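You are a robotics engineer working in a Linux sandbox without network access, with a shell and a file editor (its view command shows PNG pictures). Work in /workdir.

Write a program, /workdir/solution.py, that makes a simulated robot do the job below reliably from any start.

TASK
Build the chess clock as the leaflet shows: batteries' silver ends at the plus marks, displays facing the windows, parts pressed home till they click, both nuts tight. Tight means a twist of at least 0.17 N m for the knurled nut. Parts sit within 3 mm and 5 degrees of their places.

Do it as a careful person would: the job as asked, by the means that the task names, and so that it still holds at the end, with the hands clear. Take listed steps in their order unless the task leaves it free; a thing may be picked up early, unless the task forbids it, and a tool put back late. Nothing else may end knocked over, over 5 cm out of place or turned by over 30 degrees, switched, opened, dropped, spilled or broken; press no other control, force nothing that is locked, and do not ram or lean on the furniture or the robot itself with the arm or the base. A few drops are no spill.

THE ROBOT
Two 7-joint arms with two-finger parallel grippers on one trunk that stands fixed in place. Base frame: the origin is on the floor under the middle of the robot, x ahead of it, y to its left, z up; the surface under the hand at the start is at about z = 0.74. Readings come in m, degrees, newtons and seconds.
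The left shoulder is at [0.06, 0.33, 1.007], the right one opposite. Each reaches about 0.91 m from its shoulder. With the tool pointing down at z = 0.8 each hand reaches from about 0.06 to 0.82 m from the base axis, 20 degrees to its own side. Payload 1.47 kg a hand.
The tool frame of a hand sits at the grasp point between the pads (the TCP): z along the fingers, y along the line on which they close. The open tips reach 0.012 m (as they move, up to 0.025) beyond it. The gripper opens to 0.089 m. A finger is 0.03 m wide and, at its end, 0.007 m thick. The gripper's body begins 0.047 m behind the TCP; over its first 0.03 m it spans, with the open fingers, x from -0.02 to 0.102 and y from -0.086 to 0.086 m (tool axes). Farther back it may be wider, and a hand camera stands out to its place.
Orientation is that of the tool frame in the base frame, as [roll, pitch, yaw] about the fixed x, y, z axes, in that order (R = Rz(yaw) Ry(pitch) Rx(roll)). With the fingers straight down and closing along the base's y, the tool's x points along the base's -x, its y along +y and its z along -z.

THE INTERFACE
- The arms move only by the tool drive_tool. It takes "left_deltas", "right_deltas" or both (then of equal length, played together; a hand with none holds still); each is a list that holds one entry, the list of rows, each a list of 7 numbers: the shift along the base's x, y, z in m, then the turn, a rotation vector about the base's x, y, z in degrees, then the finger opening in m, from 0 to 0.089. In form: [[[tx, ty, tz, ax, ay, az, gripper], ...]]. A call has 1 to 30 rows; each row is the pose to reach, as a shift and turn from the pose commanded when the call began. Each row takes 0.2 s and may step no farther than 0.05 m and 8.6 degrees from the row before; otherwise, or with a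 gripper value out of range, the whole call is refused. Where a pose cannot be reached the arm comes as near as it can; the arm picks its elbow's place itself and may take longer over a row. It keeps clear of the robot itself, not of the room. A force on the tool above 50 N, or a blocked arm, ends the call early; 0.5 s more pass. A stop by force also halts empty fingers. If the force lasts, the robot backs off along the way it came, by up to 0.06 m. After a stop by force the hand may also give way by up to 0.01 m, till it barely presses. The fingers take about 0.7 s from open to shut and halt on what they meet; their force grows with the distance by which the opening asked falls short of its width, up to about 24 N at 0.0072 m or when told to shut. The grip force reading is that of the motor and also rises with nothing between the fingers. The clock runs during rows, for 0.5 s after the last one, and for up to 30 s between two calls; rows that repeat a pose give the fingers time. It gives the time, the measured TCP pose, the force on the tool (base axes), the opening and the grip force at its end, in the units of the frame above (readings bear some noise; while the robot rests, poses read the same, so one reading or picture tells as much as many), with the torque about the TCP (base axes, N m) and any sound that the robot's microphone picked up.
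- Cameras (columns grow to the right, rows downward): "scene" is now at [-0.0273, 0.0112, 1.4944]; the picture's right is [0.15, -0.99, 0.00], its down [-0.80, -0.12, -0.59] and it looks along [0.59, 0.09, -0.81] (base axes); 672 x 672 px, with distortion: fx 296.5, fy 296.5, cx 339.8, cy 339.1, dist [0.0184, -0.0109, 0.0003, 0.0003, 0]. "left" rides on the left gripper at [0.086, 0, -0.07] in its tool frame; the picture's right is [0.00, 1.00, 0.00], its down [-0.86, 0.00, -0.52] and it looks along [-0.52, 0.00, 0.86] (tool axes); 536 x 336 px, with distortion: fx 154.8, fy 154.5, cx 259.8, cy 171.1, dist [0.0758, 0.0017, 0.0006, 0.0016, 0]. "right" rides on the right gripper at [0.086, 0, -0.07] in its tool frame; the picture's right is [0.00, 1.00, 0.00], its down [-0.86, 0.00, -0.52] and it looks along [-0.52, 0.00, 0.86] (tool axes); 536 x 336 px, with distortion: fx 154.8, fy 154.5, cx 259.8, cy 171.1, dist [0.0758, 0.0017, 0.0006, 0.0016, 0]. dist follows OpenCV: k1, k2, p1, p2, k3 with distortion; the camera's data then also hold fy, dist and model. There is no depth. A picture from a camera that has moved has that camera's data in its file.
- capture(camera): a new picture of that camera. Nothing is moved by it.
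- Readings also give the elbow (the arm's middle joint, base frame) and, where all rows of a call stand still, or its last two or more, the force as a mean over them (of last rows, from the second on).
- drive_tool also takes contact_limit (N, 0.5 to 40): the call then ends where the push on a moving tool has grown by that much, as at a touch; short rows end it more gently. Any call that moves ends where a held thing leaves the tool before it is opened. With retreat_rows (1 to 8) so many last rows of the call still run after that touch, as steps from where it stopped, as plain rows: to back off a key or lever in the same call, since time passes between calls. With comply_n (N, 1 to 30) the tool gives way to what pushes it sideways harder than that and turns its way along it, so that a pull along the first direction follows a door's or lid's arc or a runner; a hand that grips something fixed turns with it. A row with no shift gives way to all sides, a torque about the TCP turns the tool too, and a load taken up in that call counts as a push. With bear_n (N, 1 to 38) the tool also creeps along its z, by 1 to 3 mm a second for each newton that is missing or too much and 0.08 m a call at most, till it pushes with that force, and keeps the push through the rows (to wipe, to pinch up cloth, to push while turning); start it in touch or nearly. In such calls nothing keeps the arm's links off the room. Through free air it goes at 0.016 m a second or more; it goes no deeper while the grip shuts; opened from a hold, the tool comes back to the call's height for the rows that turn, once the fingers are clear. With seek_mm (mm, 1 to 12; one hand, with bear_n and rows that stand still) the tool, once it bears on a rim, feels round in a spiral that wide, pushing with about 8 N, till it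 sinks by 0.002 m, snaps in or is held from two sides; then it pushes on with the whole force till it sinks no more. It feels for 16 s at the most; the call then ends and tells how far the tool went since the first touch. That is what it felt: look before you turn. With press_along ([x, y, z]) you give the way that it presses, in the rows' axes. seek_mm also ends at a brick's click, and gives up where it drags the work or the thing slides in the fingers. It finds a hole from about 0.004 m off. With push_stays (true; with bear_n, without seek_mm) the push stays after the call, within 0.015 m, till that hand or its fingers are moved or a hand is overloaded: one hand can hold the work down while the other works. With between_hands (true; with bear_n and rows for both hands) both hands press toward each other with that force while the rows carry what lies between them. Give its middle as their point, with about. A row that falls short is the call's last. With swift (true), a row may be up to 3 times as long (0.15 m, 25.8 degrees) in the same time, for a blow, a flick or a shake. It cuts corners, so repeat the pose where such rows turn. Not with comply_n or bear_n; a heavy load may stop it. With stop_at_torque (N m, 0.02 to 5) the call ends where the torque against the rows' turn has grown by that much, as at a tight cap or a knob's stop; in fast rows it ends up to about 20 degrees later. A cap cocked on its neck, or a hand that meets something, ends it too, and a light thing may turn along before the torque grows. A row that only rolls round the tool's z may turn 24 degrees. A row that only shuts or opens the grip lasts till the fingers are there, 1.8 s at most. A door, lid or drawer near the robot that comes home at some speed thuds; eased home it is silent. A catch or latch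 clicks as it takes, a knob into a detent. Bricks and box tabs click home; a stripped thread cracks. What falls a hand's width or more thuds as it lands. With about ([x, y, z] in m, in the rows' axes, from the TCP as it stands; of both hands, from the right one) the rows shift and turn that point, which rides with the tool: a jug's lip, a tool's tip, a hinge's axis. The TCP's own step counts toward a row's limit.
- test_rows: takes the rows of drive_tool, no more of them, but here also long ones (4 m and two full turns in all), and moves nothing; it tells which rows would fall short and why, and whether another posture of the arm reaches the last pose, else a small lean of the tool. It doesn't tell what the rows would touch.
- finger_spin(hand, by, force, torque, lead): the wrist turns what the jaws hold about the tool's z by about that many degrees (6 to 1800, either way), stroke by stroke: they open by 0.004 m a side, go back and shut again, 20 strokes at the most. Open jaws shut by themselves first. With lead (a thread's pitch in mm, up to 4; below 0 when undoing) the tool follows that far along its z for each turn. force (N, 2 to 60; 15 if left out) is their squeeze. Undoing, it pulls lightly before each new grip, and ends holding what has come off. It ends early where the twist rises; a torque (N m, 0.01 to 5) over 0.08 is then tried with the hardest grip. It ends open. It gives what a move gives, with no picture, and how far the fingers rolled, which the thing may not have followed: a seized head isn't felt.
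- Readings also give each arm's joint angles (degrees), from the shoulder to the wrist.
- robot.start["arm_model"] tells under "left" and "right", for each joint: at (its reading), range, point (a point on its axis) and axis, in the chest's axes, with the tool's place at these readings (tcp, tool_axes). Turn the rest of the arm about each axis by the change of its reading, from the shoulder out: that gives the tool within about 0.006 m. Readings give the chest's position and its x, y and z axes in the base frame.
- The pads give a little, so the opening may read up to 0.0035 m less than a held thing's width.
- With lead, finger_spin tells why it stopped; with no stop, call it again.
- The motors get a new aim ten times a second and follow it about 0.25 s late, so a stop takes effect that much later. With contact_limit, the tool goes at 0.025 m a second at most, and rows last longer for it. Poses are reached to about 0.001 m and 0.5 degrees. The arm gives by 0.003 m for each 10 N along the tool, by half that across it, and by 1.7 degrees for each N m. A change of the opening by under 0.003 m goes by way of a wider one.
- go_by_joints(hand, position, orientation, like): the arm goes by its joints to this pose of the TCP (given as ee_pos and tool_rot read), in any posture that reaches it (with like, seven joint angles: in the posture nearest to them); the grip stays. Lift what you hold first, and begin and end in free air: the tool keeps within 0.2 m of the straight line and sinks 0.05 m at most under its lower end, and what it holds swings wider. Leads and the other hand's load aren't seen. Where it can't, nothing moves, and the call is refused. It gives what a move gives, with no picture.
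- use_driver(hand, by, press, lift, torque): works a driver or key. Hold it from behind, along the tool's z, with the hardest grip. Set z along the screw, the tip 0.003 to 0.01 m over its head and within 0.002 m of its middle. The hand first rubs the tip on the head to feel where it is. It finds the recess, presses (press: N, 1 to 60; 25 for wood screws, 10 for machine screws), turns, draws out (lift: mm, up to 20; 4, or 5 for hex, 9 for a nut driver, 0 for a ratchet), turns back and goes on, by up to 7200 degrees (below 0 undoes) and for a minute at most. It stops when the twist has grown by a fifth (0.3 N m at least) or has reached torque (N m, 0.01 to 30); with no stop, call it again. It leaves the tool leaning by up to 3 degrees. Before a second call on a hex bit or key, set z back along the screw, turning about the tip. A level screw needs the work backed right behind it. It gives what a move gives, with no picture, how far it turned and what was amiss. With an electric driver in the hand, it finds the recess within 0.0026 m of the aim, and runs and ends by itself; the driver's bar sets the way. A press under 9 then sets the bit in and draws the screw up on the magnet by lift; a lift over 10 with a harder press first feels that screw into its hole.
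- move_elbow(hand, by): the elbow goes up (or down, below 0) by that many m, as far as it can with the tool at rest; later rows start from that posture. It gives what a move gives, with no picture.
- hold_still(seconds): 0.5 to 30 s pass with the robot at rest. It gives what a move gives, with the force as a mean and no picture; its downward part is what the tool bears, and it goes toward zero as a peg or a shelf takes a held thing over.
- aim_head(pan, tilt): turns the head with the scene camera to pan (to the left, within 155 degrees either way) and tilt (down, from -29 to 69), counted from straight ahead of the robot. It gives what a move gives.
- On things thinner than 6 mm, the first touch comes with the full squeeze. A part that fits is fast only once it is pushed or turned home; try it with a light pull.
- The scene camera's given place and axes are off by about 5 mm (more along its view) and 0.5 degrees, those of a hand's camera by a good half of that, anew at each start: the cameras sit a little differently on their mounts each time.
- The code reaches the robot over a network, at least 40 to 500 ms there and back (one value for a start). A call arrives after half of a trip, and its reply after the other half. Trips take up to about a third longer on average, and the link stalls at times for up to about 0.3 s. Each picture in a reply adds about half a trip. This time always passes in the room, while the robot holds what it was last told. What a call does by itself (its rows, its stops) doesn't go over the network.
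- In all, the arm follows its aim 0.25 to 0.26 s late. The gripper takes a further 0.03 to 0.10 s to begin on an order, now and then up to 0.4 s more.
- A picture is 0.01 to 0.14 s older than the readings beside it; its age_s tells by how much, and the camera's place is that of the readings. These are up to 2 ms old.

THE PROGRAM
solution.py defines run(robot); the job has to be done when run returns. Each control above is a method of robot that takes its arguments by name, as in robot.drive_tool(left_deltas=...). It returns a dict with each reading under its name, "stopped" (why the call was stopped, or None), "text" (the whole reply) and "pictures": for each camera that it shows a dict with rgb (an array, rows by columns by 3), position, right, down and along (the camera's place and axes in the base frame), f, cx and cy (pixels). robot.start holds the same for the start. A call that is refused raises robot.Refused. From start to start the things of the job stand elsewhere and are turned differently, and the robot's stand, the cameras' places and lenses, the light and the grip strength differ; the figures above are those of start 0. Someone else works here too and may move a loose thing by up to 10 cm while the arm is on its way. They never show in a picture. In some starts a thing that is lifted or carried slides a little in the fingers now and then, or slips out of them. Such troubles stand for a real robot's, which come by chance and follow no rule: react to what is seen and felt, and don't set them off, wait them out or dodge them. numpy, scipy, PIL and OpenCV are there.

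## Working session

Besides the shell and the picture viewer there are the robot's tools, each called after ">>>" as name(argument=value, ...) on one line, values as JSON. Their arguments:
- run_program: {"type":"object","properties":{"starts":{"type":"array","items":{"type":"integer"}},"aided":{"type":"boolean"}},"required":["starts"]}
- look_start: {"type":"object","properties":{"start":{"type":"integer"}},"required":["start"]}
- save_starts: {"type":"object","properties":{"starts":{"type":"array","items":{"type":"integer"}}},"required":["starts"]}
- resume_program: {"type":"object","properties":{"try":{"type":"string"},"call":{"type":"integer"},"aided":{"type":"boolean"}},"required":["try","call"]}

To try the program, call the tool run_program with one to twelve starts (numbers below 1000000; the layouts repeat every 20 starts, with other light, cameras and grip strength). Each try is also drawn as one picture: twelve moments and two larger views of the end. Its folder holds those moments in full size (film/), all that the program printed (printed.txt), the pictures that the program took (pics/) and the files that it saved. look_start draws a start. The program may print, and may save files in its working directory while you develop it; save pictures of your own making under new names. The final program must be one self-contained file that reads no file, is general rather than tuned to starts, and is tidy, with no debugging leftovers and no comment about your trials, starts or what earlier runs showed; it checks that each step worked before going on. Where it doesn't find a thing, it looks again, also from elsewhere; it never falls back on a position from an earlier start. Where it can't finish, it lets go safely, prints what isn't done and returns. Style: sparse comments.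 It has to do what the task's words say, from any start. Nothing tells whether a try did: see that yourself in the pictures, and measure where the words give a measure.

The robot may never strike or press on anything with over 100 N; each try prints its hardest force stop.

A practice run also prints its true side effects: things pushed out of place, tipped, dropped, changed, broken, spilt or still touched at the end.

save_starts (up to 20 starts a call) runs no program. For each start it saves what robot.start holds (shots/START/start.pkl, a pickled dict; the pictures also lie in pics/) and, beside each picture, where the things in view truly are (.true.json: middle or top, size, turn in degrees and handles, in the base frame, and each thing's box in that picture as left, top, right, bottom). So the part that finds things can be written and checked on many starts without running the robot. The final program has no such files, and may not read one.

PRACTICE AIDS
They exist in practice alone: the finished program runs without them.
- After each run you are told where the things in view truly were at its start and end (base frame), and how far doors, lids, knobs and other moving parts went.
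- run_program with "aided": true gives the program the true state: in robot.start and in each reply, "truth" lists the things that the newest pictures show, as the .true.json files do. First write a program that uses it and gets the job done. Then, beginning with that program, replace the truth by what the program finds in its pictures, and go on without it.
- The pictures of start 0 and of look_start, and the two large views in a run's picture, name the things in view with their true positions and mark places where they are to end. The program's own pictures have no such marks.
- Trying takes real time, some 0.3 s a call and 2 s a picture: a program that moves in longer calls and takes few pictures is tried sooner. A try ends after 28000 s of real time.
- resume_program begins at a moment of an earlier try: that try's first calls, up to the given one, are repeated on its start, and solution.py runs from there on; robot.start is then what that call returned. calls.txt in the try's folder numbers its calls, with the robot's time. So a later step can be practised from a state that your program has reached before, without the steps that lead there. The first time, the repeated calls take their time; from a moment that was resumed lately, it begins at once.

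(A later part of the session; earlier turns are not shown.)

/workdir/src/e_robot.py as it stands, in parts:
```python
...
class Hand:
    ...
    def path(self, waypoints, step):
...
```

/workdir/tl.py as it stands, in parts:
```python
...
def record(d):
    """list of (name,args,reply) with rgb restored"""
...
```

```bash
cd /workdir; grep -v "option\|  view\|track\|orient\|found\|looked" runs/010_start0/log.txt | cut -c1-330
```

```text
   [1] aim_he r {'pan': 0, 'tilt': 52} F[0.0, -1.1, 0.7] w0.0886 
[19] calibrated left 0.9 485.38 100.09 740.07 0.00 0.00 -0.11 0.97 1.39 5.19 0.07 0.17 0.10
[34] calibrated right 0.84 484.94 100.49 739.33 0.00 0.00 -0.09 -0.17 1.72 -1.73 -0.18 0.04 0.09
[37] head -2.47 0.86 -0.35 -0.17 -0.32 -0.15
   [38] aim_he r {'pan': 0, 'tilt': 52} F[0.5, -0.3, -0.1] w0.0003 
[55] PLAN buzzer 2.6 ('left', 0.031, array([  0.4108,   0.2962,   0.7725, 245.5041,  -0.    ,   0.    ]), '0.00 0.00 32.48 -0.00 -180.00 -0.00')
   [60] drive_ l {'contact_limit': 5} F[-0.2, 0.1, 0.1] w0.0308 
[61] gripped buzzer 0.0 [-0.6258  0.5848 -0.5471] [0.7, 1.1, 0.0]
[63] hold buzzer 0.0 0 [0. 0. 0.] [0. 0. 0.]
[72]   shown 0.198 116 0.15 -0.02 1.32 0.15 1.20 18.73 2.06 -1.09 4.52 0.17 -0.03 -0.07
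[72]   shown 0.258 120 0.11 -0.00 1.23 0.27 0.96 23.20 2.20 -0.95 4.14 0.17 -0.02 -0.08
[72]   shown 0.216 125 -0.03 0.14 1.04 2.04 1.50 58.91 1.99 -0.26 2.83 0.18 -0.03 -0.05
[72]   shown 0.283 113 -0.14 0.15 1.00 1.35 -0.14 65.47 2.20 -0.37 2.87 0.18 -0.02 -0.06
[72]   shown 0.295 112 -0.37 0.01 0.99 0.51 0.51 66.54 2.40 -0.41 2.88 0.18 -0.02 -0.06
[72]   shown 0.172 128 -0.28 -0.04 1.29 0.97 1.01 96.91 1.64 -0.37 3.60 0.17 -0.02 -0.08
[77] hold buzzer 0.0 0 [0. 0. 0.] [ 0. -0. -0.]
[79] hold buzzer 0.0 0 [0. 0. 0.] [ 0. -0. -0.]
[79] hover 0.98 -0.85 7.90 0.26 -0.10 -0.22
   [80] drive_ l {'contact_limit': 3} F[-0.2, 0.1, 0.3] w0.0 
[80] touch -0.12 1.45 -0.49 -0.27 -0.12 0.28
   [81] drive_ l {'bear_n': 15} F[-5.3, 3.8, 14.6] w0.0 
[81] press 0.09 1.27 -1.80 -0.05 -0.13 0.28
[85] PLAN timer 5.92 ('right', 0.032, array([  0.6031,  -0.3187,   0.7744, 212.529 ,   8.8815, -13.3086]), '-9.48 0.00 33.02 0.00 164.00 0.00')
   [90] drive_ r {'contact_limit': 5} F[-0.1, -0.3, 0.4] w0.0321 
[91] gripped timer 0.0162 [-0.2018  0.3339  1.1994] [0.3, 0.1, 0.9]
[93] hold timer 0.77 156 [ 0.0209 -0.1207  0.0417] [-0.0011  0.0551  0.0007]
[95] hold timer 0.41 158 [0.4548 0.0152 0.0044] [ 0.0009  0.0022 -0.0138]
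[97] hold timer 0.65 151 [ 0.707  -0.0371 -0.0052] [-0.     -0.0218 -0.0036]
[97] hover 1.56 0.59 9.17 -0.17 0.19 -0.08
   [98] drive_ r {'contact_limit': 3} F[1.6, 0.0, 0.9] w0.0162 stopped in row 3 (right hand): the force on the tool changed by as much as was asked; the commanded pose now lies on the row's line, as far along as the tool got
[98] touch -0.46 1.03 7.37 0.23 -0.10 -0.06
   [99] drive_ r {'bear_n': 12, 'seek_mm': 2} F[0.8, 0.6, 0.3] w0.0162 the right tool went since the first touch: [0.0, -0.0014, -0.0043] | heard: snap | stopped in row 3 (right hand): it sank and bears again, or is held from two sides; the commanded pose is now the measured one
[99] seek -0.14 -0.54 0.07 0.43 -0.29 0.09
   [100] drive_ r {'bear_n': 15} F[-3.8, -6.0, 15.7] w0.0162 
[100] press -0.09 0.10 -0.73 0.33 -0.39 0.16
[104] plus [ 0.13 -0.21 -0.04  0.11  0.1    nan  0.04  0.08  0.13  0.1   0.1   0.09]
[104] PLAN battery 7.32 ('left', 0.03, array([  0.4002,   0.2418,   0.7705, 283.6027, -15.9979,   0.2604]), '8.93 0.00 29.09 -0.00 -164.00 -0.00')
TROUBLE the right hand did not arrive: out of reach
[105] PLAN battery 7.32 ('left', 0.03, array([  0.4002,   0.2418,   0.7705, 283.6027, -15.9979,   0.2604]), '8.93 0.00 29.09 -0.00 -164.00 -0.00')
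   [110] drive_ l {'contact_limit': 5} F[-1.0, 0.3, 1.4] w0.0298 stopped in row 7 (left hand): the force on the tool changed by as much as was asked; the commanded pose now lies on the row's line, as far along as the tool got
TROUBLE the fingers met something beside the battery
[110] plus [  nan -0.31 -0.5  -0.39 -0.33   nan -0.31 -0.28 -0.21 -0.16 -0.25 -0.25]
[110] PLAN battery 7.23 ('left', 0.03, array([  0.3995,   0.2412,   0.7705, 103.3132, -15.9956,   0.3734]), '-8.93 -0.00 29.09 -178.25 0.00 -25.05')
   [116] drive_ l {'contact_limit': 5} F[-0.4, -0.5, -0.4] w0.0298 
[117] gripped battery 0.014 [ 0.8134 -0.7323 -0.4896] [0.6, -1.0, 1.1]
[119] hold battery 0.78 112 [-0.7868 -0.1376  0.0507] [ 0.0013  0.0634 -0.0387]
[121] hold battery 0.72 105 [ 0.0424 -0.0214 -0.003 ] [-0.0007 -0.036   0.0222]
[123] hold battery 0.94 97 [ 0.1302 -0.1664  0.0174] [-0.0013  0.0002  0.0412]
[123] hover -1.55 0.96 14.77 0.07 -0.10 -0.06
   [124] drive_ l {'contact_limit': 3} F[0.2, 2.3, 0.4] w0.014 stopped in row 7 (left hand): the force on the tool changed by as much as was asked; the commanded pose now lies on the row's line, as far along as the tool got
[124] touch 1.96 -0.78 8.27 0.17 -0.10 -0.06
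   [125] drive_ l {'bear_n': 15} F[-7.5, 8.3, 15.0] w0.014 heard: snap
[125] press 0.61 -0.63 -0.13 0.07 0.19 -0.05
TROUBLE the left hand did not arrive: out of reach
[128] PLAN battery 7.29 ('left', 0.03, array([  0.4148,   0.5572,   0.7705, 259.6294,  14.8071,   6.0623]), '-8.93 -0.00 29.09 -178.25 0.00 -25.05')
   [134] drive_ l {'contact_limit': 5} F[-0.7, 1.0, 1.1] w0.0298 
[135] gripped battery 0.0139 [-0.0163  0.7345 -1.6632] [0.2, -0.5, 0.7]
[137] hold battery 0.55 153 [-0.5333 -0.0201  0.057 ] [ 0.0014  0.0321 -0.0433]
[140] hold battery 0.67 117 [-0.7333 -0.0753  0.0088] [ 0.     -0.0518 -0.0006]
[142] hold battery 0.67 81 [-0.2751 -0.1058 -0.0131] [ 0.0004 -0.0188 -0.0115]
[142] hover 0.02 -0.92 14.82 -0.13 -0.29 0.02
   [143] drive_ l {'contact_limit': 3} F[-0.4, -0.3, 0.1] w0.0139 stopped in row 5 (left hand): the force on the tool changed by as much as was asked; the commanded pose now lies on the row's line, as far along as the tool got
[143] touch 0.06 0.28 13.72 -0.13 0.20 -0.02
   [144] drive_ l {'bear_n': 12, 'seek_mm': 2} F[2.4, -0.2, 5.0] w0.0139 the left tool went since the first touch: [0.003, 0.0025, -0.0012]
[144] seek 3.26 2.61 12.32 -0.33 -0.10 0.76
   [145] drive_ l {'bear_n': 15} F[0.9, 1.2, 14.9] w0.0139 
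[145] press 3.84 2.52 11.92 -0.33 -0.29 1.42
TROUBLE the left hand did not arrive: out of reach
[148] PLAN display 1.77 ('left', 0.023, array([  0.3233,   0.2514,   0.7888, 100.7783,   0.    ,  -0.    ]), '0.00 -0.00 45.72 180.00 -0.00 -0.00')
   [152] drive_ l {'contact_limit': 5} F[0.6, 0.1, 0.6] w0.0226 
[153] gripped display 0.0067 [ 1.5771 -2.7917  1.8157] [0.6, -0.4, -0.2]
[155] hold display 1.0 92 [-0.6024 -0.0505  0.0108] [ 0.0017  0.0077 -0.0201]
[157] hold display 1.0 83 [-0.258  -0.0412  0.0272] [ 0.0002  0.0171 -0.0131]
[159] hold display 0.61 64 [-0.1026 -0.1761  0.0117] [-0.0014  0.0098 -0.0736]
[159] hover -1.63 0.84 10.64 -0.03 0.10 0.12
   [160] drive_ l {'contact_limit': 3} F[-0.1, -1.0, -1.1] w0.0067 stopped in row 5 (left hand): the force on the tool changed by as much as was asked; the commanded pose now lies on the row's line, as far along as the tool got
[160] touch 0.39 -0.12 5.44 -0.03 0.10 0.12
   [161] drive_ l {'bear_n': 12, 'seek_mm': 2} F[0.6, -0.5, -3.4] w0.0067 the left tool went since the first touch: [-0.0006, 0.0007, -0.0051] | heard: snap | stopped in row 3 (left hand): it sank and bears again, or is held from two sides; the commanded pose is now the measured one
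[161] seek 0.72 0.47 -0.45 -0.04 -0.80 -0.18
   [162] drive_ l {'bear_n': 15} F[-4.6, 5.0, 14.5] w0.0067 
[162] press 1.12 0.38 -0.95 -0.04 -0.80 -0.18
[166] PLAN display 1.81 ('left', 0.023, array([ 0.3324,  0.3368,  0.7888, 82.5801,  0.    , -0.    ]), '0.00 -0.00 45.72 180.00 -0.00 -0.00')
TROUBLE the left hand did not arrive: out of reach
[169] PLAN display 1.82 ('left', 0.023, array([ 0.331 ,  0.3362,  0.7888, 81.013 ,  0.    , -0.    ]), '0.00 -0.00 45.72 180.00 -0.00 -0.00')
   [174] drive_ l {'contact_limit': 5} F[0.0, 0.5, 1.2] w0.023 
[175] gripped display 0.0073 [ 1.2116 -0.7784  1.7102] [-0.2, 0.2, -0.4]
[177] hold display 1.0 92 [-0.5568 -0.1413  0.0173] [ 0.0014  0.0127 -0.06  ]
[179] hold display 0.91 88 [-0.708  -0.2379  0.0083] [-0.      0.005  -0.0995]
[181] hold display 1.0 41 [-0.7362  0.1527 -0.0064] [ 0.0069 -0.0027  0.0688]
[181] hover -1.56 2.67 10.48 -0.02 0.19 0.18
   [182] drive_ l {'contact_limit': 3} F[0.1, 0.6, 0.4] w0.0068 stopped in row 6 (left hand): the force on the tool changed by as much as was asked; the commanded pose now lies on the row's line, as far along as the tool got
[182] touch -0.05 -1.19 5.28 -0.01 0.19 -0.32
   [183] drive_ l {'bear_n': 12, 'seek_mm': 2} F[-3.6, 1.0, 7.9] w0.0068 the left tool went since the first touch: [0.0007, 0.0009, -0.0004]
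[183] seek 0.66 -0.74 4.48 -0.21 0.29 -1.62
   [184] drive_ l {'bear_n': 15} F[-5.0, 2.8, 15.6] w0.0071 
[184] press 1.58 -1.31 4.38 -0.21 0.39 -0.42
TROUBLE the left hand did not arrive: out of reach
[187] PLAN long panel 2.49 ('left', 0.02, array([  0.6347,   0.4304,   0.8026, 243.9595,  -0.    ,   0.    ]), '-40.00 0.00 58.55 -0.00 -180.00 -0.00')
   [192] drive_ l {'contact_limit': 5} F[-0.2, -0.4, 0.0] w0.0199 
[193] gripped long panel 0.0038 [ 0.9621 -0.9087 -0.7219] [-1.7, 0.9, 0.5]
[195] hold long panel 0.64 110 [0.5911 0.1119 0.0034] [-0.0146  0.0033  0.3523]
[198] hold long panel 0.97 89 [ 0.078  -0.2475  0.0007] [-0.0076 -0.0024 -0.2696]
[200] hold long panel 0.95 58 [-0.0588 -0.0547  0.001 ] [-0.0033 -0.0009 -0.0146]
[200] hover -0.61 3.01 53.57 0.40 0.03 0.36
   [201] drive_ l {'contact_limit': 3} F[0.1, 0.3, 0.5] w0.0038 stopped in row 6 (left hand): the force on the tool changed by as much as was asked; the commanded pose now lies on the row's line, as far along as the tool got
[201] touch 0.94 1.03 50.00 0.00 0.03 -0.25
   [202] drive_ l {'bear_n': 12, 'seek_mm': 2} F[-0.6, 0.3, 0.1] w0.0038 the left tool went since the first touch: [-0.0012, 0.0028, -0.0053] | stopped in row 3 (left hand): it sank and bears again, or is held from two sides; the commanded pose is now the measured one
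[202] seek -0.21 2.78 44.20 -0.90 0.13 -0.75
   [203] drive_ l {'bear_n': 15} F[-3.2, 8.8, 15.0] w0.0038 
[203] press 1.07 4.11 38.67 -0.80 0.03 -0.75
[207] PLAN window panel 4.03 ('left', 0.02, array([  0.5818,   0.4275,   0.8101, 243.1281,  -0.    ,   0.    ]), '-24.00 0.00 66.05 -0.00 -180.00 -0.00')
TROUBLE the left hand did not arrive: out of reach
[209] PLAN window panel 4.03 ('left', 0.02, array([  0.5818,   0.4275,   0.8101, 243.1281,  -0.    ,   0.    ]), '-24.00 0.00 66.05 -0.00 -180.00 -0.00')
   [213] drive_ l {'contact_limit': 5} F[0.3, -0.6, -0.4] w0.02 
[214] gripped window panel 0.0038 [-1.6354 -0.966   0.6789] [-0.4, -0.4, -0.3]
[216] hold window panel 0.48 86 [-0.6626  0.1907 -0.0013] [ 0.0085 -0.0021  0.3104]
[219] hold window panel 0.88 80 [-1.1894 -0.1934 -0.0016] [-0.009  -0.0049  0.0588]
[221] hold window panel 1.0 60 [-0.0783 -0.187   0.0007] [-0.0083 -0.002  -0.0012]
[221] hover 2.12 2.46 54.31 -0.19 0.02 0.43
   [222] drive_ l {'contact_limit': 3} F[-0.2, 0.3, 1.0] w0.0038 stopped in row 11 (left hand): the force on the tool changed by as much as was asked; the commanded pose now lies on the row's line, as far along as the tool got
[222] touch -0.70 -1.75 32.36 -0.09 -0.08 0.03
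   [223] drive_ l {'bear_n': 15} F[2.0, 3.6, 2.4] w0.0038 
[223] press -0.35 -1.83 0.00 0.01 -0.08 -0.07
[227] PLAN short panel 1.05 ('left', 0.02, array([  0.5136,   0.3701,   0.8026, 248.5991,  -0.    ,   0.    ]), '0.00 0.00 58.55 -0.00 -180.00 -0.00')
   [232] drive_ l {'contact_limit': 5} F[-0.2, -0.3, 0.1] w0.0199 
[233] gripped short panel 0.0039 [-0.3973 -0.3008 -1.8181] [-1.5, 1.1, 0.0]
[235] hold short panel 0.32 120 [ 0.0174  0.2239 -0.0029] [0.0074 0.0012 0.1609]
[237] hold short panel 0.93 90 [-0.3992 -0.3035 -0.0115] [-0.0078 -0.0072 -0.1093]
[239] hold short panel 0.85 89 [0.3986 0.1662 0.001 ] [0.0048 0.0014 0.0922]
[239] hover -0.18 0.34 51.41 -0.10 -0.09 -0.12
   [240] drive_ l {'contact_limit': 3} F[-0.5, 0.6, 1.4] w0.0039 stopped in row 5 (left hand): the force on the tool changed by as much as was asked; the commanded pose now lies on the row's line, as far along as the tool got
[240] touch 0.48 -1.34 50.01 -0.10 -0.09 -0.12
   [241] drive_ l {'bear_n': 12, 'seek_mm': 2} F[0.4, -0.1, 0.5] w0.0039 the left tool went since the first touch: [-0.0007, 0.002, -0.0504] | stopped in row 3 (left hand): it sank and bears again, or is held from two sides; the commanded pose is now the measured one
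[241] seek 0.62 -0.33 -0.29 -0.80 -0.29 0.07
   [242] drive_ l {'bear_n': 15} F[-4.5, 3.1, 13.5] w0.0039 
[242] press 1.15 -1.02 -1.79 -0.60 -0.39 0.07
[246] PLAN short panel 1.08 ('left', 0.02, array([  0.5427,   0.4687,   0.8026, 237.7825,  -0.    ,   0.    ]), '0.00 0.00 58.55 -0.00 -180.00 -0.00')
   [250] drive_ l {'contact_limit': 5} F[0.2, 0.4, 0.0] w0.0197 
[251] gripped short panel 0.0042 [-1.7136  0.5323 -7.2084] [0.0, 0.3, 0.9]
[253] hold short panel 0.36 131 [ 0.0259 -0.0435  0.0026] [-0.0082  0.0098  0.1281]
[255] hold short panel 0.9 110 [ 1.5143 -0.2182  0.0001] [-0.0047  0.0069 -0.0778]
[257] hold short panel 0.96 110 [ 0.3523  0.0878 -0.0035] [0.0135 0.003  0.0677]
[257] hover -0.63 0.93 48.99 0.01 -0.21 -0.19
   [258] drive_ l {'contact_limit': 3} F[-1.1, -0.4, -0.2] w0.0042 stopped in row 5 (left hand): the force on the tool changed by as much as was asked; the commanded pose now lies on the row's line, as far along as the tool got
[258] touch 0.85 0.02 50.39 -0.09 0.29 0.21
   [259] drive_ l {'bear_n': 12, 'seek_mm': 2} F[-0.1, 0.2, 1.1] w0.0042 the left tool went since the first touch: [-0.0047, 0.0007, -0.0167] | stopped in row 3 (left hand): it sank and bears again, or is held from two sides; the commanded pose is now the measured one
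[259] seek 0.53 -0.74 33.11 -0.89 -3.71 0.08
   [260] drive_ l {'bear_n': 15} F[-4.1, 6.1, 16.1] w0.0042 
[260] press 0.83 -1.18 32.23 -0.59 -4.01 -0.01
TROUBLE the left hand did not arrive: out of reach
Traceback (most recent call last):
  File "solution.py", line 1220, in run
    try: _run(_Recorder(robot))  #dbg
         ~~~~^^^^^^^^^^^^^^^^^^
  File "solution.py", line 1183, in run
    Job(robot).build()
    ~~~~~~~~~~~~~~~~^^
  File "solution.py", line 1172, in build
    self.fit_part(name, pose(np.array(at) * MM, yaw))
    ~~~~~~~~~~~~~^^^^^^^^^^^^^^^^^^^^^^^^^^^^^^^^^^^^
  File "solution.py", line 1148, in fit_part
    thing = next(t for t in self.table.things if t.name == name and t.carrier is not self.board)
StopIteration
```

```bash
cd /workdir && mkdir -p keep/010 && cp -r runs/010_* keep/010/ && cat > ex/drift.py <<'E'
import sys;sys.path[:0]=['/workdir']
import tl,numpy as np
from scipy.spatial.transform import Rotation as R
np.set_printoptions(precision=1,suppress=True,linewidth=200)
rec=tl.record(sys.argv[1]);h=sys.argv[2];lo,hi=map(int,sys.argv[3:5])
c=np.array(rec[0][2][h+'_ee_pos']);t=0
for i,(n,a,o) in enumerate(rec):
    if n=='drive_tool' and h+'_deltas' in a:
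        r=np.array(a[h+'_deltas'][0]);c=c+r[-1,:3];p=np.array(o[h+'_ee_pos'])
        if o['stopped'] or 'bear_n' in a:c=p.copy()
        if lo<=i<=hi:print(i,len(r),round(o['t']-t,1),r[-1,:3]*1e3,r[-1,3:6],'err',(p-c)*1e3,[k for k in a if 'delt' not in k],bool(o['stopped']))
    elif n=='capture' and h in o['pictures'] and lo<=i<=hi:
        q=o['pictures'][h];x=-.8556*q['down']-.5176*q['along'];z=-.5176*q['down']+.8556*q['along']
        print(i,'   pic',(q['position']-.086*x+.07*z-c)*1e3)
    t=o.get('t',t)
E
python3 ex/drift.py runs/010_start0 left 0 130; grep "^\[5[5-9]\]" runs/010_start0/log.txt | cut -c1-200
```

```text
2 22 5.1 [-113.8  172.2  -46.3] [  -0.    0. -135.] err [-0.9 -0.1  0. ] [] False
3 1 0.9 [0. 0. 0.] [0. 0. 0.] err [-0.9 -0.2  0. ] [] False
7 22 7.4 [ 119.9 -312.2  -86.9] [  11.8    1.5 -151.9] err [-1.  -1.   0.3] [] False
8 11 2.9 [  45.7 -118.9  -33.1] [  9.8   0.5 -50.7] err [-1.7  1.4 -0.5] [] False
9    pic [-1.8  1.2 -0.4]
10 12 4.0 [ 88.1 -17.6 -15. ] [-22.3  21.4  48.8] err [0.9 1.6 0.5] [] False
11    pic [0.6 1.4 0.6]
12 12 4.0 [-36.9   2.6  15. ] [30.8  4.7 53.7] err [0.3 0.4 0.6] [] False
13    pic [0.8 0.5 0.5]
14 12 4.1 [-110.7 -100.9  -15. ] [-14.9 -27.1  48.8] err [-0.5 -0.1  0.4] [] False
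15    pic [0.1 0.2 0.6]
16 14 4.3 [108.6   8.2  15. ] [-12.5  28.5  53.7] err [ 1.2 -0.4 -0.5] [] False
17    pic [ 1.3 -0.  -0.6]
18 11 3.7 [-87.6 -16.  -12.7] [22.  -5.4 49.4] err [ 0.8 -0.3  0.1] [] False
19    pic [1.2 0.1 0.6]
20 22 9.6 [-127.   554.9  132.7] [-10.   3. -56.] err [ 0.8 -1.1 -0.4] [] False
21 1 0.8 [0. 0. 0.] [0. 0. 0.] err [ 0.9 -1.3 -0.5] [] False
40 20 10.5 [ 145.3 -500.7  -90. ] [  0.    0.  -76.6] err [1.4 3.2 0.4] [] False
41    pic [1.5 3.1 0.3]
42 13 5.3 [-100.1  291.8    0. ] [ 0.  -0.  40.3] err [-2.4 -3.2  0. ] [] False
43    pic [-1.8 -3.1 -0.1]
44 11 4.6 [216.5  77.5  -0. ] [ 0.  -0.   4.8] err [ 2.9  0.5 -0.8] [] False
45    pic [ 3.4  0.8 -0.6]
46 14 4.3 [   1.7 -349.     0. ] [  0.   0. -37.] err [-1.1 -2.4 -0.3] [] False
47    pic [-0.7 -2.1 -0.4]
48 20 6.4 [-263.3  480.5   90. ] [-0.   0.  68.6] err [-1.   0.5  1.7] [] False
57 15 4.1 [  96.2 -288.4 -167.5] [-0. -0. 15.] err [ 0.5 -0.3 -0.4] [] False
58    pic [ 0.8  0.3 -0.4]
59 5 2.4 [ -0.3   0.2 -35. ] [ 0.  -0.  -0.7] err [-0.5  0.1 -1.3] [] False
60 7 2.0 [  0.   0. -25.] [0. 0. 0.] err [-0.2  0.8 -0.6] ['contact_limit'] False
61 2 1.5 [0. 0. 0.] [0. 0. 0.] err [-0.2  0.8 -0.5] [] False
62 10 2.7 [ 0.  0. 85.] [0. 0. 0.] err [0.6 0.9 0.3] [] False
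63    pic [0.8 1.5 0.4]
64 16 4.2 [   9.5 -236.4  167.5] [ -0.    0.  -59.3] err [-1.2  0.8  1.1] [] False
67 7 2.1 [   0.6 -160.     3.7] [0. 0. 0.] err [-2.1  3.3  1.6] [] False
69 6 2.1 [-0.1  0.3  0. ] [-0. -0. 30.] err [-1.1  0.4 -0.5] [] False
71 6 2.2 [-0.2  0.2  0. ] [ 0.  0. 30.] err [-0.   0.9 -1. ] [] False
73 6 2.5 [  0. 120.   0.] [ 0. -0. -0.] err [-3.9  1.6 -1.5] [] False
76 11 2.9 [  65.4  104.5 -171.8] [-0.   0.  53.4] err [-0.  -0.6 -1. ] [] False
77    pic [-0.1 -0.  -0.6]
78 8 3.1 [ -1.   -0.3 -64. ] [ 0.  0. -0.] err [ 0.9 -1.  -1.1] [] False
79    pic [ 0.8 -0.7 -1. ]
80 7 2.9 [-0.9  1.  -8.9] [-0.3  0.1  0.2] err [ 0.7  0.6 -0.6] ['contact_limit'] False
81 8 2.3 [0. 0. 0.] [0. 0. 0.] err [0. 0. 0.] ['bear_n', 'press_along'] False
82    pic [0.1 0.7 0.1]
83 2 2.1 [0. 0. 0.] [-0.  0. -0.] err [-0.2 -0.3  1.5] [] False
84 9 2.5 [ 0.  0. 80.] [-0.  0. -0.] err [ 0.6 -0.8 -5.5] [] False
85    pic [ 0.6 -0.2 -5.4]
86 21 5.8 [-170.2  458.5  137.9] [  0.1   0.1 -68.6] err [-2.9  1.2 -4.6] [] False
107 16 4.1 [  85.6 -342.8 -169.6] [-15.1   6.4  43.8] err [-2.7 -0.4 -3.9] [] False
108    pic [-2.4 -0.  -3.9]
109 5 2.1 [ -0.7  -0.6 -35. ] [-0.   0.  -0.4] err [-3.3 -0.5 -5.2] [] False
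110 7 2.2 [  0.   0. -25.] [ 0. -0.  0.] err [0. 0. 0.] ['contact_limit'] True
111 5 2.0 [  0.    0.  101.6] [-0.  0.  0.] err [-1.6  2.3  0.2] [] False
112 22 5.1 [1.6 0.1 0. ] [  -1.8  -42.2 -145. ] err [ 0.1  0.9 -1.4] [] False
113 8 2.3 [  0.3   0.  -39.6] [ -0.2  -8.  -27.6] err [-0.7  0.2 -1.5] [] False
114    pic [-0.6 -0.1 -1.2]
115 5 2.1 [  0.2   0.1 -35. ] [-0.  -0.   0.1] err [-0.2  0.2 -0.2] [] False
116 7 2.1 [  0.   0. -25.] [-0.  0.  0.] err [-0.8  0.7 -0.6] ['contact_limit'] False
117 2 1.3 [0. 0. 0.] [-0.  0.  0.] err [-0.7  0.7 -0.7] [] False
118 10 2.7 [ 0.  0. 85.] [-0.  0.  0.] err [ 0.2  0.8 -0.5] [] False
119    pic [ 0.4  0.6 -0.1]
120 11 3.2 [ 113.2 -184.2   -0.4] [ 0.1 -0.   1.1] err [ 0.2 -1.8  0.5] [] False
121    pic [ 0.2 -2.   0.8]
122 7 3.0 [ -0.2   0.2 -58. ] [-0.  0. -0.] err [-1.8  1.1 -0.2] [] False
123    pic [-1.4  0.8 -0.1]
124 9 3.1 [  1.6  -0.9 -15.8] [-0.1  0.1  0.1] err [0. 0. 0.] ['contact_limit'] True
125 8 2.3 [0. 0. 0.] [ 0. -0.  0.] err [0. 0. 0.] ['bear_n', 'press_along'] False
126    pic [ 0.4 -0.1 -0. ]
127 2 2.4 [0. 0. 0.] [-0. -0.  0.] err [0.2 0.  0.2] [] False
128 9 2.5 [ 0.  0. 80.] [-0. -0.  0.] err [ 0.9  0.2 -8.3] [] False
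129 3 1.4 [ 0.   0.  16.5] [0. 0. 0.] err [ 0.9 -2.5 -9. ] [] False
130 22 5.4 [-69.6 350.2   0. ] [ 15.3  14.2 139.3] err [ 0.5 -1.4 -7.5] [] False
[55] track top panel 0.93 0.81 390 0.01 -2.45 0.00 0.00 0.00 -0.10
[55]   option timer 0.69 0.92 [ 0.603 -0.32 ]
[55] found timer 0.8 [ 0.603 -0.319] 34 0
[55] looked [ 0.6614 -0.2679] missing []
[55] PLAN buzzer 2.6 ('left', 0.031, array([  0.4108,   0.2962,   0.7725, 245.5041,  -0.    ,   0.    ]), '0.00 0.00 32.48 -0.00 -180.00 -0.00')
[58] track stand 0.74 0.93 326 0.01 -0.29 0.00 0.00 0.00 0.07
[58] track buzzer 0.87 1.0 146 -0.30 0.17 0.00 0.00 0.00 -0.67
```

```bash
cd /workdir && cat > lg <<'E'
#!/bin/bash
# lg DIR [exclude regex]: compact log
grep -v "${2:-option\|  view\|track\|orient\|found\|looked}" $1/log.txt | sed -e 's/stopped in row \([0-9]*\) ([a-z]* hand): /ST\1 /; s/the force on the tool changed by as much as was asked/touch/; s/; the commanded pose now lies on the row.s line, as far along as the tool got//; s/; the commanded pose is now the measured one/ =meas/; s/the [a-z]* tool went since the first touch/went/; s/it sank and bears again, or is held from two sides/sank/; s/drive_ //; s/contact_limit/cl/; s/  */ /g' | cut -c1-${W:-260}
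E
chmod +x lg; ./lg runs/010_start8 | head -34; ./lg runs/010_start15 "option\|  view\|track\|orient\|found\|looked\|hold\|PLAN\|'contact_limit': 5} F.*w0.0[0-9]* $" | head -80; python3 - <<'E'
import tl
r=tl.record('runs/010_start0')
for i in (81,83,100,102): print(i,{k:v for k,v in r[i][1].items() if 'delt' not in k},[l for l in r[i][2]['text'].split('\n') if ('left' if i<90 else 'right') in l and 'joint' not in l and 'elbow' not in l])
E
```

```text
 [1] aim_he r {'pan': 0, 'tilt': 52} F[-0.1, 0.2, 0.3] w0.0886 
[19] calibrated left 0.82 534.68 -50.34 739.91 0.00 0.00 -0.01 -0.08 -3.15 -5.26 -0.50 0.20 -0.06
[33] calibrated right 0.9 535.22 -50.71 739.19 0.00 0.00 -0.14 1.76 -1.59 0.90 0.06 -0.21 0.10
[36] head -0.25 -2.48 -4.82 0.40 0.21 0.24
 [37] aim_he r {'pan': 0, 'tilt': 52} F[-0.5, 0.0, 1.4] w0.0 
[55] PLAN buzzer 2.57 ('right', 0.031, array([ 0.3867, -0.4071, 0.7724, 178.2183, 0. , 0. ]), '0.00 0.00 32.48 -0.00 -180.00 -0.00')
 [59] r {'cl': 5} F[-1.1, 0.4, 0.1] w0.0309 
[60] gripped buzzer 0.015 [-0.1869 0.1031 0.532 ] [0.9, 0.4, -0.5]
[62] hold buzzer 0.94 79 [-0.8673 0.3269 0.0125] [ 0.0021 -0.0009 0.0009]
[71] shown 0.657 108 0.01 -0.11 -1.51 -0.28 1.75 9.16 0.98 2.68 1.75 0.50 -0.17 0.05
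[71] shown 0.636 107 -0.02 -0.02 -1.46 0.46 2.48 13.17 1.07 2.57 2.00 0.51 -0.17 0.04
[71] shown 0.481 108 0.05 0.00 -1.52 0.40 1.48 23.43 1.08 2.46 1.96 0.52 -0.18 0.05
[71] shown 0.535 114 0.22 -0.04 -1.55 -0.43 -0.56 33.19 0.99 2.26 2.08 0.53 -0.20 0.07
[71] shown 0.553 103 0.07 -0.06 -1.34 0.73 1.29 89.60 1.06 2.38 2.54 0.50 -0.18 0.07
[71] shown 0.574 108 0.01 -0.16 -1.48 0.52 1.65 95.34 0.97 2.62 1.90 0.50 -0.18 0.06
[77] hold buzzer 0.99 68 [-0.8114 0.134 0.0071] [0.0001 0.0055 0.0028]
[79] hold buzzer 0.68 22 [-0.2105 0.0723 -0.0013] [0.0011 0.0013 0.0001]
[79] hover -0.20 -0.32 9.08 -0.01 -0.10 -0.09
 [80] r {'cl': 3} F[0.4, 0.4, -0.2] w0.015 ST7 touch
[80] touch 0.30 0.08 5.08 -0.01 -0.10 -0.09
 [81] r {'bear_n': 12, 'seek_mm': 2} F[0.0, -1.1, 0.3] w0.015 went: [-0.0001, -0.0004, -0.0007] | heard: snap | ST3 sank =meas
[81] seek -0.15 -0.68 0.17 0.24 0.17 -0.09
 [82] r {'bear_n': 15} F[-7.7, -4.0, 15.9] w0.015 
[82] press -0.10 -0.71 0.17 0.35 0.25 -0.19
[86] PLAN timer 6.02 ('right', 0.032, array([ 0.6893, -0.3033, 0.7743, 129.7952, -11.8492, -10.7516]), '-9.48 0.00 33.02 0.00 164.00 0.00')
 [91] r {'cl': 5} F[-0.5, -1.2, 2.5] w0.0319 
[92] gripped timer 0.0158 [ 1.405 0.7899 -4.7417] [-0.2, 0.1, 4.4]
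[94] hold timer 0.0 4 [-0.1421 -0.0382 -0.0002] [ 0. 0. -0.0077]
 [95] r {} F[0.0, -0.5, 0.6] w0.0 ST1 the held thing left the tool =meas
TROUBLE the right hand did not arrive: ST1 the held thing left the tool =meas
Traceback (most recent call last):
 File "solution.py", line 1220, in run
 try: _run(_Recorder(robot)) #dbg
 ~~~~^^^^^^^^^^^^^^^^^^
[19] calibrated left 0.9 485.02 -50.53 739.99 0.00 0.00 0.04 3.63 -0.84 -2.23 -0.10 -0.16 0.37
[33] calibrated right 0.88 485.54 -50.92 739.16 0.00 0.00 -0.11 -0.27 -2.27 2.32 -0.10 0.01 -0.05
[36] head -0.33 0.15 5.92 -0.16 -0.04 0.32
 [37] aim_he r {'pan': 0, 'tilt': 52} F[0.0, 0.5, -0.4] w0.0 
[60] gripped buzzer 0.0153 [ 0.0283 -0.1558 -0.4416] [-1.0, -0.4, 0.8]
[71] shown 0.685 54 -1.14 0.04 -0.30 0.04 2.34 -5.86 0.50 0.40 1.83 0.11 0.22 -0.38
[71] shown 0.643 56 -0.72 -0.16 -0.47 -0.67 0.77 47.09 0.39 0.68 1.18 0.11 0.22 -0.34
[71] shown 0.754 57 -1.14 -0.11 -0.39 0.03 1.53 56.65 0.23 0.53 1.49 0.11 0.22 -0.35
[71] shown 0.738 61 -0.61 -0.04 -0.39 0.29 0.84 58.06 0.55 0.62 1.42 0.11 0.22 -0.36
[71] shown 0.673 55 -0.47 -0.01 -0.38 0.29 0.41 59.94 0.59 0.65 1.40 0.11 0.22 -0.36
[71] shown 0.623 53 -0.99 0.00 -0.32 1.41 2.01 68.37 0.49 0.58 1.61 0.10 0.22 -0.37
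[78] hover 0.59 -0.82 7.69 -0.05 0.08 -0.16
 [79] r {'cl': 3} F[-2.4, -0.8, 1.7] w0.0149 ST5 touch
[79] touch -0.80 0.56 6.39 0.09 0.05 0.04
 [80] r {'bear_n': 12, 'seek_mm': 2} F[-0.7, -0.4, 1.5] w0.0149 went: [-0.0007, 0.0007, -0.0037] | heard: snap | ST3 sank =meas
[80] seek -0.39 2.50 0.49 0.70 -0.51 0.04
 [81] r {'bear_n': 15} F[-6.5, -3.7, 16.0] w0.0149 
[81] press -0.32 2.54 0.39 0.78 -0.46 -0.06
 [89] r {'cl': 5} F[-0.9, -0.3, 2.0] w0.0315 ST7 touch
TROUBLE the fingers met something beside the timer
[95] gripped timer 0.0162 [ 0.465 -0.5187 -1.0296] [0.9, 0.9, -0.4]
[101] hover -0.13 0.15 8.59 -0.12 0.00 -0.08
 [102] r {'cl': 3} F[0.2, -0.2, -1.3] w0.0162 ST5 touch
[102] touch 0.47 0.16 6.29 -0.12 0.00 -0.08
 [103] r {'bear_n': 12, 'seek_mm': 2} F[0.6, 0.7, -1.0] w0.0162 went: [-0.0001, -0.0004, -0.0031] | heard: snap | ST3 sank =meas
[103] seek 0.32 0.29 1.19 0.28 -0.09 -0.01
 [104] r {'bear_n': 15} F[-6.1, -2.3, 14.5] w0.0162 
[104] press 0.47 0.39 0.89 0.28 0.00 -0.08
[108] plus [ 0.38 -0.04 nan 0.14 0.06 -0.08 nan 0.06 -0. 0.1 0.08 0.02]
 [113] r {'cl': 5} F[-0.1, 0.1, 0.1] w0.0296 ST7 touch
TROUBLE the fingers met something beside the battery
[119] gripped battery 0.0142 [ 0.0036 -0.973 -0.3026] [0.5, 0.5, 0.3]
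[126] hover 0.01 -1.23 14.89 0.29 0.11 -0.27
 [127] r {'cl': 3} F[-0.8, -3.1, -0.6] w0.0142 ST8 touch
[127] touch 0.88 -0.24 4.82 -0.31 0.20 0.26
 [128] r {'bear_n': 15} F[-7.9, -6.8, 14.8] w0.0142 
[128] press 0.57 0.02 0.21 -0.01 0.20 0.26
[132] plus [ nan -0.41 -0.35 -0.22 -0.3 nan -0.62 -0.26 nan -0.18 -0.12 -0.39]
TROUBLE the right hand did not arrive: out of reach
[139] gripped battery 0.014 [ 1.5418 -1.1087 0.1104] [0.5, -0.1, -0.4]
[146] hover -0.46 -1.51 15.55 0.04 0.10 -0.31
 [147] l {'cl': 3} F[-0.2, -0.4, -0.6] w0.014 ST8 touch
[147] touch 0.66 0.38 5.55 0.04 0.10 -0.31
 [148] l {'bear_n': 15} F[-8.4, 6.4, 14.6] w0.014 heard: snap
[148] press 0.15 0.24 -0.35 0.14 0.10 -0.41
TROUBLE the left hand did not arrive: out of reach
[157] gripped display 0.0067 [ 1.7473 1.1565 -1.0129] [-0.5, -0.2, -0.7]
[163] hover 0.16 1.27 9.65 -0.23 -0.10 0.31
 [164] l {'cl': 3} F[-0.5, 0.0, -0.5] w0.0067 ST5 touch
[164] touch 0.28 -0.43 4.94 0.27 0.00 -0.19
 [165] l {'bear_n': 12, 'seek_mm': 2} F[-1.0, -0.2, -0.1] w0.0067 went: [-0.0003, 0.0006, -0.0047] | heard: snap | ST3 sank =meas
[165] seek 0.53 0.05 -0.25 -0.13 -0.20 -0.19
 [166] l {'bear_n': 15} F[-6.0, 5.6, 16.8] w0.0067 
[166] press 0.75 -0.14 -0.35 -0.13 -0.10 -0.19
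TROUBLE the left hand did not arrive: out of reach
[174] gripped display 0.0074 [ 0.4608 -0.5392 0.2872] [-0.8, 0.8, 0.6]
TROUBLE the left hand did not arrive: out of reach
TROUBLE the left hand did not arrive: out of reach
TROUBLE the right hand did not arrive: out of reach
 [217] l {} F[0.6, 0.8, -0.1] w0.0199 heard: thud
[221] gripped long panel 0.004 [-0.6573 0.8571 1.562 ] [-1.7, -1.1, -0.4]
[227] hover 0.57 -0.47 54.09 0.02 0.08 -0.09
 [228] l {'cl': 3} F[-0.5, 0.3, 0.1] w0.004 ST12 touch
[228] touch 0.36 0.83 30.62 -0.08 0.08 -0.09
 [229] l {'bear_n': 15} F[-6.7, 4.2, 15.8] w0.004 
[229] press 1.27 -0.46 -0.18 -0.08 0.08 -0.09
TROUBLE the left hand did not arrive: out of reach
Traceback (most recent call last):
 File "solution.py", line 1220, in run
 try: _run(_Recorder(robot)) #dbg
 ~~~~^^^^^^^^^^^^^^^^^^
 File "solution.py", line 1183, in run
 Job(robot).build()
 ~~~~~~~~~~~~~~~~^^
 File "solution.py", line 1172, in build
 self.fit_part(name, pose(np.array(at) * MM, yaw))
 ~~~~~~~~~~~~~^^^^^^^^^^^^^^^^^^^^^^^^^^^^^^^^^^^^
 File "solution.py", line 1148, in fit_part
 thing = next(t for t in self.table.things if t.name == name and t.carrier is not self.board)
81 {'bear_n': 15, 'press_along': [0, 0, -1]} ['left_ee_pos: [0.4848, 0.1261, 0.7822]', 'left_tool_rot: [179.9, 0.1, 113.6]', 'left_ft_force: [-5.3, 3.8, 14.6]', 'left_mean force: [-5.09, 4.19, 14.44]', 'left_ft_torque: [0.11, 0.11, 0.01]', 'left_width: 0.0', 'left_grip_force: 17.7']
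83 {} ['left_ee_pos: [0.4846, 0.1258, 0.7837]', 'left_tool_rot: [179.9, 0.3, 113.6]', 'left_ft_force: [-1.0, 0.4, 3.4]', 'left_mean force: [-0.81, 0.5, 2.64]', 'left_ft_torque: [0.03, -0.04, -0.03]', 'left_width: 0.0189', 'left_grip_force: 0.2']
100 {'bear_n': 15, 'press_along': [0, 0, -1]} ['right_ee_pos: [0.4849, 0.0856, 0.7864]', 'right_tool_rot: [179.6, -16.3, 90.2]', 'right_ft_force: [-3.8, -6.0, 15.7]', 'right_mean force: [-3.51, -5.38, 13.77]', 'right_ft_torque: [-0.22, 0.11, -0.01]', 'right_width: 0.0162', 'right_grip_force: 23.9']
102 {} ['right_ee_pos: [0.4848, 0.0856, 0.7863]', 'right_tool_rot: [179.7, -16.4, 90.1]', 'right_ft_force: [0.7, 0.5, -0.2]', 'right_mean force: [0.28, 0.3, 0.17]', 'right_ft_torque: [0.01, 0.02, 0.0]', 'right_width: 0.0201', 'right_grip_force: 0.0']
```

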